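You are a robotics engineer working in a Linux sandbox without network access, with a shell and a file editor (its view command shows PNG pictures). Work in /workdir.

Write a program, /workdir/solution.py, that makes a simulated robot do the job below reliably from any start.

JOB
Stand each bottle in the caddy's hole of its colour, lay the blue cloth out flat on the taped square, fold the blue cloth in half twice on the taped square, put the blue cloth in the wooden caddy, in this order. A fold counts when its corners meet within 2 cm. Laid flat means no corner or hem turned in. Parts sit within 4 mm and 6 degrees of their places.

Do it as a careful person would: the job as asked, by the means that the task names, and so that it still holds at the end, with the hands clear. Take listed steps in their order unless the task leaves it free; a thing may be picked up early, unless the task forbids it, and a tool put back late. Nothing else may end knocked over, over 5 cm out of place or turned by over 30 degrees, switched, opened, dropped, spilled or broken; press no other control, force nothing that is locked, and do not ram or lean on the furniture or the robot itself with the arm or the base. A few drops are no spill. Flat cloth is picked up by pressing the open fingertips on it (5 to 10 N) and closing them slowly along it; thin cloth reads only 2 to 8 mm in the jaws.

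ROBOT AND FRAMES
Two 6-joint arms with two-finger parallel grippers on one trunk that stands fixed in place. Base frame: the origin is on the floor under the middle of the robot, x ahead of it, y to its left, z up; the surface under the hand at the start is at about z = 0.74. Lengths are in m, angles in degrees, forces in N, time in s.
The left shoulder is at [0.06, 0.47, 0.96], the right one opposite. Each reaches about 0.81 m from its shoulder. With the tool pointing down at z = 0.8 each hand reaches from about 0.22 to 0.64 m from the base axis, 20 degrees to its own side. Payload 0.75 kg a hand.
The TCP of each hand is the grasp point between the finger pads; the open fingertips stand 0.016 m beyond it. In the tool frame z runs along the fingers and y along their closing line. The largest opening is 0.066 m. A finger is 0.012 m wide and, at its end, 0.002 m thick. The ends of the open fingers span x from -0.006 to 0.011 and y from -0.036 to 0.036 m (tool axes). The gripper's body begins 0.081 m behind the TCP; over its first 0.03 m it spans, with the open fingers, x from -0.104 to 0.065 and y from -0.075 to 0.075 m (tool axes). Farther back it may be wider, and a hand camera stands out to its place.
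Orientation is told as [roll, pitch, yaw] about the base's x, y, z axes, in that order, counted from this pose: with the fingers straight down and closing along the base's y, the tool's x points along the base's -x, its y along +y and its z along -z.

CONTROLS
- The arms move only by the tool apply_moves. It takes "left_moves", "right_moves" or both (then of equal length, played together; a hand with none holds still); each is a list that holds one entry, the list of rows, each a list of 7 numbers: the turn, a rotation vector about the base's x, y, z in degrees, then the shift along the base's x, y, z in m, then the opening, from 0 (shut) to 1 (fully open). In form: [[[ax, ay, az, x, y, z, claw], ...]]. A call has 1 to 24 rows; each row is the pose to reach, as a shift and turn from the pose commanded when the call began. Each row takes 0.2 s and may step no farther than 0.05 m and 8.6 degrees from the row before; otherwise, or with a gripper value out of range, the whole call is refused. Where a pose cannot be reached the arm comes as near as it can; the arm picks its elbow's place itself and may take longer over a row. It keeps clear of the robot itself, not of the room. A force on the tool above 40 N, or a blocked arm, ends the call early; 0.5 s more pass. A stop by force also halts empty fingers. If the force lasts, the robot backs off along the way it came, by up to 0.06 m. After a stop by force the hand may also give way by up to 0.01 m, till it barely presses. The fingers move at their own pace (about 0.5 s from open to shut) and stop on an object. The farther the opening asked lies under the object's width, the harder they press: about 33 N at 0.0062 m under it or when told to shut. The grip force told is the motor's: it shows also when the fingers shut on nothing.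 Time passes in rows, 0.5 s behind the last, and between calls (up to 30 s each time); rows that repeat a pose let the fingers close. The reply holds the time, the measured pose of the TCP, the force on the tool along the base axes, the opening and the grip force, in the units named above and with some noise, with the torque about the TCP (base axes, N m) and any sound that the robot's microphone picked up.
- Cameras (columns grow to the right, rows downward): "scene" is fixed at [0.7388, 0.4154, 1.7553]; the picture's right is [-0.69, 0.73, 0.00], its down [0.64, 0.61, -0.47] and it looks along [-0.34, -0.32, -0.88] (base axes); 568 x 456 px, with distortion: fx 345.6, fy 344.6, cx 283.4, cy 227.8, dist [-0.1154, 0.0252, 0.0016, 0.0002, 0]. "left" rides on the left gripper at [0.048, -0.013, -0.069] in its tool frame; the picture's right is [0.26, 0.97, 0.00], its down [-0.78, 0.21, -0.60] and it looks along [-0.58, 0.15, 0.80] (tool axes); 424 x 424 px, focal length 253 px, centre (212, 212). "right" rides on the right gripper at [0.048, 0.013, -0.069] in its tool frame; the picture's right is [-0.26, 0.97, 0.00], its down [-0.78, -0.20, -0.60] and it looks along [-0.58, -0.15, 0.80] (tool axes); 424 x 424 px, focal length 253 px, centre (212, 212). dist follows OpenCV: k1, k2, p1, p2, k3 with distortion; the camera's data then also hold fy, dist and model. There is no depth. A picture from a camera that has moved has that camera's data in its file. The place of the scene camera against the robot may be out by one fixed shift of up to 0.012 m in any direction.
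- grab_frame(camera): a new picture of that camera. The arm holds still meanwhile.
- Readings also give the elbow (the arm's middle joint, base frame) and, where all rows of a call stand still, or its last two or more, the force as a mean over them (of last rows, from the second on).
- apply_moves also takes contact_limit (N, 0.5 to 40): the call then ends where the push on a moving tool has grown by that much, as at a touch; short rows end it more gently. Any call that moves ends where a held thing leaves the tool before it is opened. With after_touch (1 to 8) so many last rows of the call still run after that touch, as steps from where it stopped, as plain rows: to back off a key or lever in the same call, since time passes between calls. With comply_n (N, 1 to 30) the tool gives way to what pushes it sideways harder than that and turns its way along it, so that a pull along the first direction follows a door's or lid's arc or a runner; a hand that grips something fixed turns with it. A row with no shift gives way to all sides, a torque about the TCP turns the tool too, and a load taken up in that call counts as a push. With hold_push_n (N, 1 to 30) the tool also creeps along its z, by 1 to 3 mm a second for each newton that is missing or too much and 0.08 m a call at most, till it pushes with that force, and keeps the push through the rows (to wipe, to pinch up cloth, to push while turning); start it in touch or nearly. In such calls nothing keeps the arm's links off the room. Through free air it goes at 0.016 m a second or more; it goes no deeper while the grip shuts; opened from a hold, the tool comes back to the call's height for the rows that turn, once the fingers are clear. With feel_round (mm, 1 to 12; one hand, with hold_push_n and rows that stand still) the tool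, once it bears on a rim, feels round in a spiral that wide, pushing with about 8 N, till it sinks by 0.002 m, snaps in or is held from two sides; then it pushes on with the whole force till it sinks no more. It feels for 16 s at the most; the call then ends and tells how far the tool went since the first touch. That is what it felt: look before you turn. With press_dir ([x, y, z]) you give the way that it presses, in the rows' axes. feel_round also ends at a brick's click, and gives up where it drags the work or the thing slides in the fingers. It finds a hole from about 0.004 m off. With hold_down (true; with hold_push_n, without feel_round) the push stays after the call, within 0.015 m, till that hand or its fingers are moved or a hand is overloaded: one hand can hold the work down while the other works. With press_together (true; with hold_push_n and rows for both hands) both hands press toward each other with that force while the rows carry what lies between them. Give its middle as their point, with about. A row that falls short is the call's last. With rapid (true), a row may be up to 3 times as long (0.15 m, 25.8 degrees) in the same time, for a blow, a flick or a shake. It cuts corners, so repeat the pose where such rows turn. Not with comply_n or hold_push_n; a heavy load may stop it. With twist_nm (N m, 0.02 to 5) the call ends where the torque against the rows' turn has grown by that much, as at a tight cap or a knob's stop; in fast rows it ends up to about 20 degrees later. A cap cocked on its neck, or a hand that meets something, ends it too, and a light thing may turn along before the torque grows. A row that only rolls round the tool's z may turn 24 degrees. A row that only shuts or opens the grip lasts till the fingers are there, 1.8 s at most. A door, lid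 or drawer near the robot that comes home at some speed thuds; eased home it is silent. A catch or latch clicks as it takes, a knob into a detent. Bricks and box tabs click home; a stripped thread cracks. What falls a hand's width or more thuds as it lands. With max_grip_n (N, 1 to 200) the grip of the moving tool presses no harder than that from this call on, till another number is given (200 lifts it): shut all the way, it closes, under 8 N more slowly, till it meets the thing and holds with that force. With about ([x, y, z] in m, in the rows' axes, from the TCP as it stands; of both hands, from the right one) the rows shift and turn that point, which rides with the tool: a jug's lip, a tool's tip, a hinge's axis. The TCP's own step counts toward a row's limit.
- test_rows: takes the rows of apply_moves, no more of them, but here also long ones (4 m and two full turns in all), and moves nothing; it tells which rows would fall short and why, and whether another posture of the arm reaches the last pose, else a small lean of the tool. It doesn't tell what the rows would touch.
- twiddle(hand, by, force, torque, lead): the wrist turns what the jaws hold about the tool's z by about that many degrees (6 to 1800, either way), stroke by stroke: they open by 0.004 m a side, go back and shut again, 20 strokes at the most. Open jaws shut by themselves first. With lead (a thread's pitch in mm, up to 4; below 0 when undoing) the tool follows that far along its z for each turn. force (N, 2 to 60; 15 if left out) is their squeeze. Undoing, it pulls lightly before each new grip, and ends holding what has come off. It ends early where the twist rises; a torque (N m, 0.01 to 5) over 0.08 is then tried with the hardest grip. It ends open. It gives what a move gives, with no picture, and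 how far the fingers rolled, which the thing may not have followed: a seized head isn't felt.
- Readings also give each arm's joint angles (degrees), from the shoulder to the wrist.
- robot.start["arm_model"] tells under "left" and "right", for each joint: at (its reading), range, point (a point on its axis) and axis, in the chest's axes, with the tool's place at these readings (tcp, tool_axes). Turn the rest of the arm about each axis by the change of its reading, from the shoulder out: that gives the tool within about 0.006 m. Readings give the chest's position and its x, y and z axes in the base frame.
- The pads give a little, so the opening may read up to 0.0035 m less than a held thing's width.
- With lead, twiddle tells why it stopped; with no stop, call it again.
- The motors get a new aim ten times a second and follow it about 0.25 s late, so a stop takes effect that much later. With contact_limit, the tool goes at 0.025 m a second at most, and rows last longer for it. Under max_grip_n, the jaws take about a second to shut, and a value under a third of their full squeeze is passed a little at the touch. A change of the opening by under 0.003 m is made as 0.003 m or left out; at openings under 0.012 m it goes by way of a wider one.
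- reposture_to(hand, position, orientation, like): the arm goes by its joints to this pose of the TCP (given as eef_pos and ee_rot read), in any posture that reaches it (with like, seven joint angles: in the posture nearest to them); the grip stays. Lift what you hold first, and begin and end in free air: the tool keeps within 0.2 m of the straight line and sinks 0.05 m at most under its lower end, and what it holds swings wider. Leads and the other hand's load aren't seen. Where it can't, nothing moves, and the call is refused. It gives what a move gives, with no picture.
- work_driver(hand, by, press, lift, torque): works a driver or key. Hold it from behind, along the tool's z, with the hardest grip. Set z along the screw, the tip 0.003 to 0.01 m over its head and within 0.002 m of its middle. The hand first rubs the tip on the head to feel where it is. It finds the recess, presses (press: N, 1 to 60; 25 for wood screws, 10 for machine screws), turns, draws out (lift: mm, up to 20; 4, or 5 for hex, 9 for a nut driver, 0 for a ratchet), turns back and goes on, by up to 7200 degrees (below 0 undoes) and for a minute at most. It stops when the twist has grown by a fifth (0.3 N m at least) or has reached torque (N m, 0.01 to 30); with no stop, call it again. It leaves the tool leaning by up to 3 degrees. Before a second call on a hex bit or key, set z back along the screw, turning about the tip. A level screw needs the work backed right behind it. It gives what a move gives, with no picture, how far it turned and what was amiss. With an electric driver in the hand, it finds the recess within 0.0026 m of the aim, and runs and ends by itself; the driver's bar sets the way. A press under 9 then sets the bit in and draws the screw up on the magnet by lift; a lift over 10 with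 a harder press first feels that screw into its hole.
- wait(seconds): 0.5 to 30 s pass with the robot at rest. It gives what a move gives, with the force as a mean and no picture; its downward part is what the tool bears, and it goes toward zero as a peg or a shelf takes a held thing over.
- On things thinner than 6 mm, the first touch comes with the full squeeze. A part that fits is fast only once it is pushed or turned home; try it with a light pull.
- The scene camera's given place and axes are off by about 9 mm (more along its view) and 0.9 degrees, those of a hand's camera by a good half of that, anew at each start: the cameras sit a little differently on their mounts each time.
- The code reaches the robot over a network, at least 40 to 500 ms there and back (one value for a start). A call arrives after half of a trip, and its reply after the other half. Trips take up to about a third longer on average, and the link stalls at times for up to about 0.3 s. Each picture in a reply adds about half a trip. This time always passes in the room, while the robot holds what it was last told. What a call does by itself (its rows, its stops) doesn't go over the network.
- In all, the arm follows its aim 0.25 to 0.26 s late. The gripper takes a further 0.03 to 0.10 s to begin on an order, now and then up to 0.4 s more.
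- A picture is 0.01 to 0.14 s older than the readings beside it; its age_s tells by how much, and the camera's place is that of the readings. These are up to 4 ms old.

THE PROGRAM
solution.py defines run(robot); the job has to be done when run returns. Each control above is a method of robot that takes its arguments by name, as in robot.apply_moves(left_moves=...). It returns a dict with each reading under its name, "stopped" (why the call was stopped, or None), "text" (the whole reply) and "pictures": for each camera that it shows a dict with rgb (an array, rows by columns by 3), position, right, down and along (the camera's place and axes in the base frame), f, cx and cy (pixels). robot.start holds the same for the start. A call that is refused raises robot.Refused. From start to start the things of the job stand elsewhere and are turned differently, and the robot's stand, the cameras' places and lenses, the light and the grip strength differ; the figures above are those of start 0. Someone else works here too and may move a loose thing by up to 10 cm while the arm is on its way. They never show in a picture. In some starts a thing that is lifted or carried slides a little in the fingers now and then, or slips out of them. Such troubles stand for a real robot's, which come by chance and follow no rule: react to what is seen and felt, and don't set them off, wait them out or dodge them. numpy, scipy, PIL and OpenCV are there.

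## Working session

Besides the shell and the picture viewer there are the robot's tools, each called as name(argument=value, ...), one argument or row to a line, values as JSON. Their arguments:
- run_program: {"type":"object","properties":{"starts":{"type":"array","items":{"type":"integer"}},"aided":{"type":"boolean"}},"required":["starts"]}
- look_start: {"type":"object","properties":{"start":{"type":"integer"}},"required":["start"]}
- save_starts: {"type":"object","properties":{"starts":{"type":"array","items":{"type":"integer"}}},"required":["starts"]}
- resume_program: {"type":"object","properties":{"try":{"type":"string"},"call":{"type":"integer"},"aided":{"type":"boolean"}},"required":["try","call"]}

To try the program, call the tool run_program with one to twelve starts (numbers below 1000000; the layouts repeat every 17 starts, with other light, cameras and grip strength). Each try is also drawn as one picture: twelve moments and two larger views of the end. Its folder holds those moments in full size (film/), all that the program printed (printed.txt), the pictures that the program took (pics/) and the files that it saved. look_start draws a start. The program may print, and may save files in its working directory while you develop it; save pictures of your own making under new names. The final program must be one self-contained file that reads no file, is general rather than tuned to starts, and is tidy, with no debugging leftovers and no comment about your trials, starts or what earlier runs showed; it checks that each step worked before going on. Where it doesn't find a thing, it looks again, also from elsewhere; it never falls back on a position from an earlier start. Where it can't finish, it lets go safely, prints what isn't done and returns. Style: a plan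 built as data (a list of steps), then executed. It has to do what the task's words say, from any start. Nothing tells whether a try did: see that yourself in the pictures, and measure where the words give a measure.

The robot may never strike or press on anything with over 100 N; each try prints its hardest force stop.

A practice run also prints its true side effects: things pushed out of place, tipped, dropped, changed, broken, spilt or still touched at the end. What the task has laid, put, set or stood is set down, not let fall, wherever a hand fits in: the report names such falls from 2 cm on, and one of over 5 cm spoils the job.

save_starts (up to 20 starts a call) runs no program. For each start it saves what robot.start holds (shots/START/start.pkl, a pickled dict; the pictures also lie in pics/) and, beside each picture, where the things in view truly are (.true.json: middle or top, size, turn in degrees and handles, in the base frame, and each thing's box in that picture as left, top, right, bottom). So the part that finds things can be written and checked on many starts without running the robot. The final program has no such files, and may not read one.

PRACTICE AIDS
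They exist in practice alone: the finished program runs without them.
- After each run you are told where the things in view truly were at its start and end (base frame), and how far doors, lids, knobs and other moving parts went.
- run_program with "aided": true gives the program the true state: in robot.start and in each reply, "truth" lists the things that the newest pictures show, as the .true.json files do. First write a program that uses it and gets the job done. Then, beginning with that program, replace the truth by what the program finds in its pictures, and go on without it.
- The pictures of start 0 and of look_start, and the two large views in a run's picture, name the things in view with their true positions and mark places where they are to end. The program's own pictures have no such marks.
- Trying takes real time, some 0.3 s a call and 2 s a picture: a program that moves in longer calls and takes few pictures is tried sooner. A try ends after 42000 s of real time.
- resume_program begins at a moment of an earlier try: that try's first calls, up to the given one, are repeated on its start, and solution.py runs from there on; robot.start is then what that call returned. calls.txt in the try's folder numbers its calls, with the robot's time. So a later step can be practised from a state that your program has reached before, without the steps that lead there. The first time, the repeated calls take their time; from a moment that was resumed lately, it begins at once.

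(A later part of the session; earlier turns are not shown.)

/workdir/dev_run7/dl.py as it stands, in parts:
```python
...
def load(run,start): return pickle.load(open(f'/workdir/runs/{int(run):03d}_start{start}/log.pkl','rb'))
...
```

```bash
cd /workdir/dev; cat devlog.py dl.py mock.py
```

```text
# ---------------------------------------------------------------- development harness (not in the final program)
import os, pickle, re, time, traceback
np.set_printoptions(suppress=True, linewidth=200, precision=4)
START = int((re.findall(r"start(\d+)", os.getcwd()) or [0])[-1])
OUT = open("out.txt", "w") if "runs" in os.getcwd() else None
SPY = None

def say(*a):
    print(f"[{SPY.n} t={SPY.t}]" if SPY else "", *a, file=OUT, flush=True)

class Spy:
    def __init__(self, robot):
        global SPY
        SPY = self
        self.robot, self.start, self.Refused = robot, robot.start, robot.Refused
        self.n, self.t, self.truth, self.log, self.calls, self.tag = 0, 0, robot.start.get("truth"), [], [], ""
        self.last, self.origin, self.known, self.rig = robot.start, np.array([0.432, 0, 0]), {}, None
        self.note(robot.start)
    def note(self, r):
        if "left_eef_pos" in r: self.last, self.t = r, r["t"]
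        for x in r.get("truth") or []:
            self.known[x["name"] + (" top" if "top" in x else "")] = x
            if x["name"] == "taped square": self.origin = np.array([*x["top"][:2], 0])
    def __getattr__(self, name):
        def call(**k):
            r = getattr(self.robot, name)(**k)
            self.n += 1
            self.note(r)
            self.calls.append((name, k, {a: b for a, b in r.items() if a != "pictures"}))
            if r.get("stopped"): say("STOPPED", r["stopped"])
            extra = [l for l in r.get("text", "").split("\n") if name != "grab_frame" and l and not l.startswith(("t:", "left_", "right_", "chest", "left joints", "right joints"))]
            if extra: say("   ", extra)
            return r
        return call
    def cloth(self):
        c = self.known.get("blue cloth")
        return None if c is None else np.array(c["own_corners"]) - self.origin
    def save(self):
        pickle.dump(self.log, open("log.pkl", "wb"))
        pickle.dump(dict(start=self.start, calls=self.calls), open("calls.pkl", "wb"))

_look = Rig.look
def logged_look(self, camera, tag=""):
    view = _look(self, camera)
    if SPY:
        SPY.rig = self
        state = {k: v for k, v in view.__dict__.items() if k in ("p", "R", "focal", "centre", "lens", "tool")}
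        SPY.log.append(dict(n=SPY.n, t=SPY.t, cam=camera, tag=tag or SPY.tag, jpg=cv2.imencode(".png", view.rgb)[1], view=state, clear=np.packbits(view.clear > 0.5),
                            truth=dict(SPY.known), origin=SPY.origin, hands={h: (*a.pose(), a.opening) for h, a in self.arms.items()}))
    return view
Rig.look = logged_look

def show(rig, tag, *hands):
    for h in hands or HANDS:
        a = rig.arms[h]; p, R = a.pose()
        say(tag, h, "p", p, "miss mm", np.round((p - a.aim[0]) * 1000, 1), "deg", round(turn_between(R, a.aim[1]), 1), "F", a.force, "op", a.opening)

def truth_of(colour, place):
    x = SPY.known.get(colour + " squeeze bottle")
    return None if x is None or place is None else (np.round((place - (np.array(x["centre"]) - SPY.origin)[:2]) * 1000, 1).tolist(), round(x["centre"][2] - 0.794, 4), x["tilt"])

def report_bottles(b):
    c = SPY.known.get("wooden caddy")
    say("BOTTLES caddy", np.round(b.caddy.middle, 4), round(b.caddy.yaw, 1), "".join(k[0] for k in b.caddy.colours), "true", c and np.array(c["centre"]) - SPY.origin - [0.0825, 0, 0], "stood", {k: truth_of(k, b.caddy.hole(k)) for k in b.stood}, "loose", {k: truth_of(k, p) for k, p in b.loose.items()})

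def cloth_mm():
    C = SPY.cloth()
    return None if C is None else np.round((C - at([0, 0])) * 1000).astype(int).tolist()

def report_cloth(o):
    SPY.log[-1]["tag"], SPY.log[-2]["tag"] = "surveyr", "surveyl"
    say("SURVEY open", SPY.known.get("blue cloth", {}).get("lies_open"), cloth_mm(), "area", round(o.area / 0.265 ** 2, 2), o.found and [np.round(np.array(x) * k).tolist() for x, k in zip(o.box(), (1000, 1, 1000))])

def report_hold(pinch):
    C = SPY.cloth()
    say("   hold", pinch.hand, "op", round(pinch.arm.opening * 1000, 1), "corners at", None if C is None else np.round(np.linalg.norm(C - pinch.arm.pose()[0], axis=1) * 1000).astype(int).tolist())

def harness(body):
    def run(robot):
        spy = Spy(robot)
        t = time.time()
        try:
            body(spy)
        except Exception:
            say(traceback.format_exc()); print("EXCEPTION")
        finally:
            say("real seconds", round(time.time() - t)); spy.save()
    return run
"""offline helpers: load logged views, make sheets"""
import pickle,sys,glob,os
os.chdir('/workdir/dev')
for _p in sorted(glob.glob('m[0-9]_*.py')): exec(compile(open(_p).read(),_p,'exec'))
from sheet import sheet
def say(*a):
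    if VERBOSE: print(*a)
VERBOSE=bool(os.environ.get('V'))
np.set_printoptions(suppress=True,linewidth=200,precision=4)
def load(run,start): return pickle.load(open(f'/workdir/runs/{int(run):03d}_start{start}/log.pkl','rb'))
def starts(run): return sorted(int(d.split('start')[-1]) for d in glob.glob(f'/workdir/runs/{int(run):03d}_start*'))
def view_of(e):
    v=View.__new__(View); v.__dict__.update(e['view']); v.rgb=cv2.imdecode(e['jpg'],1)
    v.log=np.log(cv2.GaussianBlur(v.rgb.astype(np.float32),(0,0),0.7)+4)
    v.clear=np.unpackbits(e['clear'])[:v.rgb.shape[0]*v.rgb.shape[1]].reshape(v.rgb.shape[:2]).astype(np.float32); return v
def corners(e):
    c=e['truth'].get('blue cloth'); return None if c is None else np.array(c['own_corners'])-e['origin']
def plan_image(v,half=0.26,cell=0.0013,centre=(0,0),h=0.003):
    g=np.arange(half,-half,-cell); P=at(np.stack(np.meshgrid(g+centre[0],g+centre[1],indexing='ij'),-1),h)
    return v.sample(v.rgb,P), (lambda p:(int((half+centre[1]-p[1])/cell),int((half+centre[0]-p[0])/cell)))
def draw(e,mode='raw',label='',marks=True):
    v=view_of(e); c=corners(e)
    if mode=='plan':
        im,px=plan_image(v); pts=[] if c is None else [px(v.hit(v.project(p),0.003)) for p in c]
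    else:
        im=v.rgb; pts=[] if c is None else [tuple(int(x) for x in np.clip(v.project(p),-999,999)) for p in c]
    im=np.ascontiguousarray(im[...,::-1])
    if marks:
        for i,p in enumerate(pts): cv2.circle(im,p,3,[(0,0,255),(0,255,0),(0,255,255),(255,0,255)][i],1)
    if mode=='raw' and e['cam']!='scene': im=np.ascontiguousarray(im[::-1,::-1]) if False else im
    if mode=='zoom' and c is not None:
        m=np.mean(pts,0).astype(int); r=90 if e['cam']=='scene' else 150
        im=cv2.resize(cv2.getRectSubPix(im,(2*r,2*r),(float(m[0]),float(m[1]))),(400,400),interpolation=cv2.INTER_CUBIC)
    cv2.putText(im,f"{label} {e['n']} {e['tag']}",(4,22),0,0.7,(0,0,255),2); return im
def draw_outline(es,label='',half=0.26,cell=0.0013,centre=(0,0),o=None):
    vs=[view_of(e) for e in es]; o=o or Outline(vs); im,px=plan_image(vs[0],half,cell,centre); im=np.ascontiguousarray(im[...,::-1])
    if len(vs)>1:
        im2=plan_image(vs[1],half,cell,centre)[0][...,::-1]; g=np.arange(half,-half,-cell); P=at(np.stack(np.meshgrid(g+centre[0],g+centre[1],indexing='ij'),-1))
        bad=vs[0].sample(vs[0].clear,P)<0.99; im[bad]=im2[bad]
    if o.found:
        for p,t in zip(o.points[::2],o.true_edge[::2]): cv2.circle(im,px(p),0,(255,255,255) if t else (0,0,255))
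        for v in o.vertices:
            cv2.line(im,px(v.place),px(v.place+0.015*v.outward),(0,255,255),1); cv2.putText(im,f"{v.angle:.0f}/{v.unlike_corner:.1f}",px(v.place+0.03*v.outward+[0,0.03]),0,0.42,(0,255,255),1)
    c=corners(es[0])
    if c is not None:
        for i,p in enumerate(c): cv2.circle(im,px(p),3,[(0,0,255),(0,255,0),(0,160,255),(255,0,255)][i],1)
    cv2.putText(im,f"{label} {es[0]['n']} {es[0]['tag']}",(4,18),0,0.6,(0,0,255),2); return im
def save(ims,cols,size,name='sheet'): cv2.imwrite(f'/workdir/tmp/{name}.png',sheet(ims,cols,size))
if __name__=='__main__':
    # dl.py RUN starts|all tag[:mode],tag[:mode] cols size
    run=sys.argv[1]; ss=starts(run) if sys.argv[2]=='all' else sys.argv[2].split(','); ims=[]
    for s in ss:
        L=load(run,s)
        for t in sys.argv[3].split(','):
            t,_,mode=t.partition(':'); es=[e for e in L if t=='all' or e['tag']==t or (t.endswith('*') and e['tag'].startswith(t[:-1]))]
            ims+=[draw(e,mode or 'raw',f's{s}') for e in es] or [np.zeros((9,9,3),np.uint8)]
    save(ims,int(sys.argv[4]),int(sys.argv[5]))
"""dry run of solution.py on a kinematic stand-in with drawn pictures: catches exceptions, refused rows and unreachable poses"""
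import sys,pickle,os,inspect
import numpy as np, cv2
os.chdir('/workdir/tmp')
g={}; exec(compile(open('/workdir/solution.py').read(),'solution.py','exec'),g)
from scipy.spatial.transform import Rotation as Ro
start=pickle.load(open('/workdir/runs/006_start0/calls.pkl','rb'))['start']
arms={h:g['Arm'](h,start,g['Calibration']()) for h in g['HANDS']}
O=np.array([0.432,0]); at=g['at']; CIRC=g['COMPASS']
COL=dict(white=(235,235,235),violet=(90,40,130),teal=(20,140,140),black=(30,30,30))
s=0.1325
SHAPES=dict(heap=[(.12,.25),(.22,.24),(.25,.36),(.13,.38)],mid=[(-.06,-.05),(.05,-.07),(.09,.06),(-.03,.08)],kite=[(.11,.17),(-.1,.0),(-.125,-.08),(-.04,-.1)],
  fold=[(.1,.156),(-.125,.016),(.015,-.21),(.1,-.156)],skew=[(-.15,-.12),(.11,-.16),(.15,.1),(-.11,.14)],flat=[(-s-.01,-s),(s-.01,-s),(s-.01,s),(-s-.01,s)],half=[(-s-.01,-s),(-.01,-s),(-.01,s),(-s-.01,s)],quarter=[(-s-.01,-s),(-.01,-s),(-.01,0),(-s-.01,0)],
  tray=[(-.02,-.415),(.11,-.415),(.11,-.285),(-.02,-.285)])
class Mock:
    class Refused(Exception): pass
    def __init__(s):
        s.start=start; s.t=0; s.cmd={h:a.told for h,a in arms.items()}; s.claw={h:1 for h in arms}; s.k=0; s.held=None; s.shape='heap'; s.low=dict.fromkeys(arms,0); s.f=dict.fromkeys(arms,0)
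        s.b={x['name'].split()[0]:np.r_[np.array(x['centre'][:2])-O,0] for x in start['truth'] if 'bottle' in x['name']}
    def tips(s,h): p,R=arms[h].forward(arms[h].q)[:2]; return p+R@g['TIP']-[*O,0.74]
    def reply(s,text=''):
        r=dict(t=round(s.t,1),stopped=None,text=text)
        for h,a in arms.items():
            p,R=a.forward(a.q)[:2]
            r.update({h+'_eef_pos':p,h+'_ee_rot':Ro.from_matrix(R@g['POINTING_DOWN']).as_euler('xyz',degrees=True),h+'_joint angles':np.insert(a.q,2,0),h+'_opening':max(0.033 if s.held and h=='right' else 0.002,s.claw[h]*0.066),h+'_force':[0,0,s.f[h]],h+'_grip_force':0})
        return r
    def apply_moves(s,**k):
        text=''; stack=[f.function for f in inspect.stack(0)]
        for h,a in arms.items():
            if h+'_moves' not in k: continue
            rows=np.array(k[h+'_moves'][0]); assert len(rows)<=24; p0,R0=s.cmd[h]; p1,R1=p0,R0; n=len(rows)
            for row in rows:
                p,R=p0+row[3:6],g['exp_rot'](np.radians(row[:3]))@R0
                f=3 if k.get('rapid') else 1
                assert g['dist'](p,p1)<=0.05*f and g['turn_between'](R,R1)<=8.6*f; p1,R1=p,R
                last=a.q; q,m=a.inverse(p,R,a.q+g['SAG']+g['FRICTION']*np.sign(0)); q=q-g['SAG']; FR=np.array([.2,1.0,.55,.15,.3,.25]); a.q=np.clip(a.q,q-FR,q+FR)
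                if m>0.003: text=f'{h} out of reach {p} {q.round()}'
                if np.abs(a.q-last).max()>30*f: text=f'{h} jump {last.round()} {q.round()}'
                z=s.tips(h)[2]; s.f[h]=0
                if z<0:
                    pp,RR=a.forward(a.q)[:2]; a.q=a.inverse(pp-[0,0,z],RR,a.q)[0]; s.f[h]=3-400*z
                if h=='right':
                    t=s.tips(h)
                    if s.held and row[6]>0.6: s.held=None
                    if s.held: s.b[s.held]=t-[0,0,0.046]
                    elif row[6]<0.3: s.held=next((c for c,b in s.b.items() if np.hypot(*(b-t)[:2])<0.01 and t[2]<0.07),None)
            s.cmd[h]=p,R; s.claw[h]=row[6]
        if 'trail' in stack: s.shape='kite'
        if 'release' in stack:
            for fn,shape in (('fetch','mid'),('open_up','fold'),('spread','flat'),('fold_once','half'),('fold_twice','quarter'),('stow','tray')):
                if fn in stack: s.shape=shape
        s.t+=0.2*n+0.7; return s.reply(text)
    def wait(s,seconds): s.t+=seconds; return s.reply()
    def grab_frame(s,camera):
        s.k+=1; s.t+=0.4; pic=dict(start['pictures'][camera])
        if camera!='scene':
            a=arms[camera]; p,R=a.forward(a.q)[:2]; Rc=R@a.mount[1]
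            pic.update(position=p+R@a.mount[0],right=Rc[:,0],down=Rc[:,1],along=Rc[:,2])
        v=g['View'](pic); H,W=v.rgb.shape[:2]; P=v.hit(np.stack(np.meshgrid(np.arange(W*1.),np.arange(H*1.)),-1))
        im=np.full((H,W,3),120,np.uint8); x,y=np.abs(P[...,0]-0.432),np.abs(P[...,1])
        im[(x<.17)&(y<.19)&((x>.15)|(y>.17))]=(220,215,170)
        def fill(pts,col):
            pts=np.array(pts,float).reshape(-1,3)+[*O,0]
            if ((pts-v.p)@v.R[:,2]).min()>0.01: cv2.fillConvexPoly(im,cv2.convexHull((np.clip(v.project(pts),-3000,3000)*16).astype(np.int32)),col,cv2.LINE_AA,4)
        Q=v.hit(np.stack(np.meshgrid(np.arange(W*1.),np.arange(H*1.)),-1),0.032); im[(np.abs(Q[...,0]-0.447)<.118)&(np.abs(Q[...,1]+.35)<.118)]=(200,160,100)
        for k,c in enumerate(('black','teal','violet','white')): fill(at([-0.0675,-0.35+(k-1.5)*0.0557]+0.0235*CIRC,0.032),COL[c])
        m=np.zeros((H,W),np.uint8); sh=np.array(SHAPES[s.shape])+O; ins=np.ones((H,W),bool)
        for a_,b_ in zip(sh,np.roll(sh,-1,0)): ins&=((b_-a_)[0]*(P[...,1]-a_[1])-(b_-a_)[1]*(P[...,0]-a_[0]))>0
        im[ins]=(45,80,125)
        for c,b in sorted(s.b.items(),key=lambda e:-np.linalg.norm(e[1][:2]+O-v.p[:2])):
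            fill([at(b[:2]+0.017*CIRC,z) for z in (b[2] if not 0.002<b[2]<0.02 else 0.032,b[2]+0.066)],COL[c]); fill([at(b[:2]+0.0105*CIRC,b[2]+z) for z in (0.074,0.086)],(245,245,245))
        pic['rgb']=im
        return dict(pictures={camera:pic},truth=start['truth'],text='')
g['run'](Mock())
```

View /workdir/start0/pics/000_scene.png

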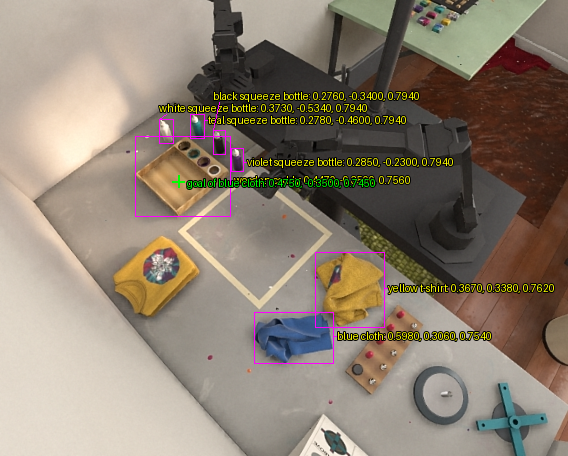

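```bash
cd /workdir; ls shots | head -30; ls runs | tail -14; ls runs/007_start0; cat dev/t29.py dev/t30.py; python3 - <<'E'
import pickle,numpy as np
for s in range(12):
    L=pickle.load(open(f'/workdir/runs/007_start{s}/log.pkl','rb'))
    out=[]
    for c in ('white','violet','teal','black'):
        P=[np.array(e['truth'][c+' squeeze bottle']['centre'])-e['origin'] for e in L if c+' squeeze bottle' in e['truth']]
        out.append(np.round(P[0][:2],3).tolist())
    print(s,out)
E
```

```text
0
1
10
11
12
13
14
15
16
2
3
4
5
6
7
8
9
006_start6
006_start7
007_start0
007_start1
007_start10
007_start11
007_start2
007_start3
007_start4
007_start5
007_start6
007_start7
007_start8
007_start9
calls.pkl
calls.txt
film
film.png
log.pkl
out.txt
pics
printed.txt
solution.py
from dl import *
import time
# foot height, shoulder h, cap r, cap foot, cap top, nozzle r0, r1
P0=np.array([0.0015,0.066,0.0105,0.076,0.089,0.004,0.002])
def silhouette(view, feet, axes, P):
    parts=(((P[0],0.017),(P[1],0.017),9,5,0),((P[3],P[2]),(P[4],P[2]),7,2,7),((P[4]+0.002,P[5]),(0.108,P[6]),0,4,3))
    sight=view.p-feet; rise=(sight*axes).sum(-1,keepdims=True); toward=sight-rise*axes; far=np.linalg.norm(toward,axis=-1,keepdims=True)
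    toward=toward/far; beside=np.cross(axes,toward); A,S=[],[]; H,Rr=[],[]
    for (low,wide),(high,narrow),below,sides,above in parts:
        edge=np.arccos(np.clip((wide+(narrow-wide)*(rise-low)/(high-low))/far,-1,1))
        share=np.r_[np.zeros(below),np.tile(np.linspace(0.15,0.85,sides),2),np.ones(above)]
        A.append(np.hstack([edge*np.linspace(-0.9,0.9,below),edge*np.repeat([-1,1],sides),np.pi+(np.pi-edge)*np.linspace(-0.9,0.9,above)]))
        H.append(low+(high-low)*share); Rr.append(wide+(narrow-wide)*share)
    A=np.hstack(A)[...,None]; H=np.hstack(H)[:,None]; Rr=np.hstack(Rr)[:,None]
    ways=np.cos(A)*toward[:,None]+np.sin(A)*beside[:,None]
    pts=feet[:,None]+H*axes[:,None]+Rr*ways
    return pts,ways
def score(view,feet,axes,P,gap,full):
    pts,ways=silhouette(view,feet,axes,P)
    px=view.project(pts); n=unit(view.project(pts+0.0005*ways)-px)*gap
    d=np.abs(read_pixels(view.log,px+n)-read_pixels(view.log,px-n)).max(-1)
    inside=((px>3)&(px<420)).all(-1)
    return (np.tanh(d/full)*inside).mean(-1)
def fit(view,foot,axis,P,shift,tilt,rng,stages=((5,0.3),(3,0.3),(2,0.4),(1.5,0.5),(1,0.5),(1,0.5),(1,0.5),(1,0.5)),n=1500):
    mean=np.zeros(6); cov=np.diag(np.r_[shift,tilt]**2)
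    for gap,full in stages:
        x=rng.multivariate_normal(mean,cov,n); axes=unit(axis+x[:,3:]); feet=foot+0.046*(axis-axes)+x[:,:3]
        sc=score(view,feet,axes,P,gap,full); top=np.argsort(-sc)[:n//25]
        mean=x[top].mean(0); cov=np.cov(x[top].T)*1.3+0.02*cov
    return feet[top[0]],axes[top[0]],sc[top[0]]
if __name__=='__main__':
    data=[]
    for s in starts(7):
        for e in load(7,s):
            if e['cam']=='right' and 0.02<e['hands']['right'][2]<0.04 and e['n']<90:
                v=view_of(e); col=min(COLOURS,key=lambda c:dist(np.array(e['truth'][c+' squeeze bottle']['centre'])-e['origin'],v.tool[0]))
                c=np.array(e['truth'][col+' squeeze bottle']['centre'])-e['origin']; data.append((s,e['n'],v,c-0.054*UP))
    rng=np.random.default_rng(0); P=P0.copy()
    for it in range(5):
        t=time.time(); F=[fit(v,f,UP,P,[0.002]*3,[0.02,0.02,1e-6],rng) for s,n,v,f in data]
        print(it,np.round(P*1000,2),np.mean([f[2] for f in F]).round(3),round((time.time()-t)/len(data),2))
        for k in range(7):
            cand=[P+np.eye(7)[k]*d*(0.3 if k in (2,5,6) else 1) for d in np.arange(-0.002,0.0021,0.00025)]
            P=max(cand,key=lambda Q:sum(score(d[2],f[0][None],f[1][None],Q,1,0.5)[0] for d,f in zip(data,F))) if k!=1 else P
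    for d,f in zip(data,F): print(d[0],d[1],np.round((f[0]-d[3])*1000,1),np.round(np.degrees(f[1][:2]),1),round(float(f[2]),2))
from dl import *
rng=np.random.default_rng(1); T=[];Fs=[]
for s in starts(7):
    L=load(7,s); seen=set()
    for e in L:
        if e['cam']=='right' and e['hands']['right'][2]>0.06 and abs(e['hands']['right'][0][2]-TABLE-0.14)<0.01 and e['tag']=='' and e['n']<100:
            v=view_of(e); key=tuple(np.round(v.tool[0][:2],2))
            if key in seen: continue
            seen.add(key)
            B={c:np.array(e['truth'][c+' squeeze bottle']['centre'])-e['origin'] for c in COLOURS}
            col=min(COLOURS,key=lambda c:dist(B[c][:2],v.tool[0][:2]))
            if dist(B[col][:2],v.tool[0][:2])>0.01: continue
            f,a,sc=fit_bottle([v],at(v.tool[0]),UP,np.eye(3)[:2]*0.004,[],400)
            bad=[]
            for k in range(14):
                p=v.tool[0][:2]+rng.uniform(-0.06,0.06,2)
                if min(dist(p,b[:2]) for b in B.values())>0.035 and p[0]>-0.19 and not Caddy(np.array([-0.0675,-0.35]),0).covers(p[None],0.015)[0] and v.sample(v.clear,at(p[None],0.05))[0]>0.9:
                    bad.append(fit_bottle([v],at(p),UP,np.eye(3)[:2]*0.004,[],400)[2])
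            print(s,e['n'],col,np.round((f-B[col])[:2]*1000,1),round(sc,2),'false max',np.round(max(bad,default=0),2))
0 [[-0.059, -0.534], [-0.147, -0.23], [-0.154, -0.46], [-0.156, -0.34]]
1 [[-0.148, -0.398], [-0.154, -0.226], [-0.058, -0.544], [-0.141, -0.319]]
2 [[-0.159, -0.344], [-0.16, -0.252], [-0.172, -0.41], [-0.103, -0.507]]
3 [[-0.153, -0.382], [-0.143, -0.243], [-0.163, -0.492], [-0.152, -0.326]]
4 [[-0.17, -0.423], [-0.165, -0.244], [-0.111, -0.581], [-0.155, -0.345]]
5 [[-0.156, -0.516], [-0.094, -0.51], [-0.152, -0.378], [-0.161, -0.316]]
6 [[-0.134, -0.535], [-0.16, -0.218], [-0.142, -0.399], [-0.161, -0.299]]
7 [[-0.151, -0.391], [-0.161, -0.213], [-0.059, -0.566], [-0.149, -0.311]]
8 [[-0.148, -0.285], [-0.146, -0.227], [-0.165, -0.426], [-0.152, -0.522]]
9 [[-0.159, -0.414], [-0.159, -0.294], [-0.126, -0.534], [-0.142, -0.352]]
10 [[-0.168, -0.428], [-0.147, -0.254], [-0.092, -0.55], [-0.137, -0.314]]
11 [[-0.113, -0.534], [-0.165, -0.239], [-0.163, -0.426], [-0.164, -0.329]]
```

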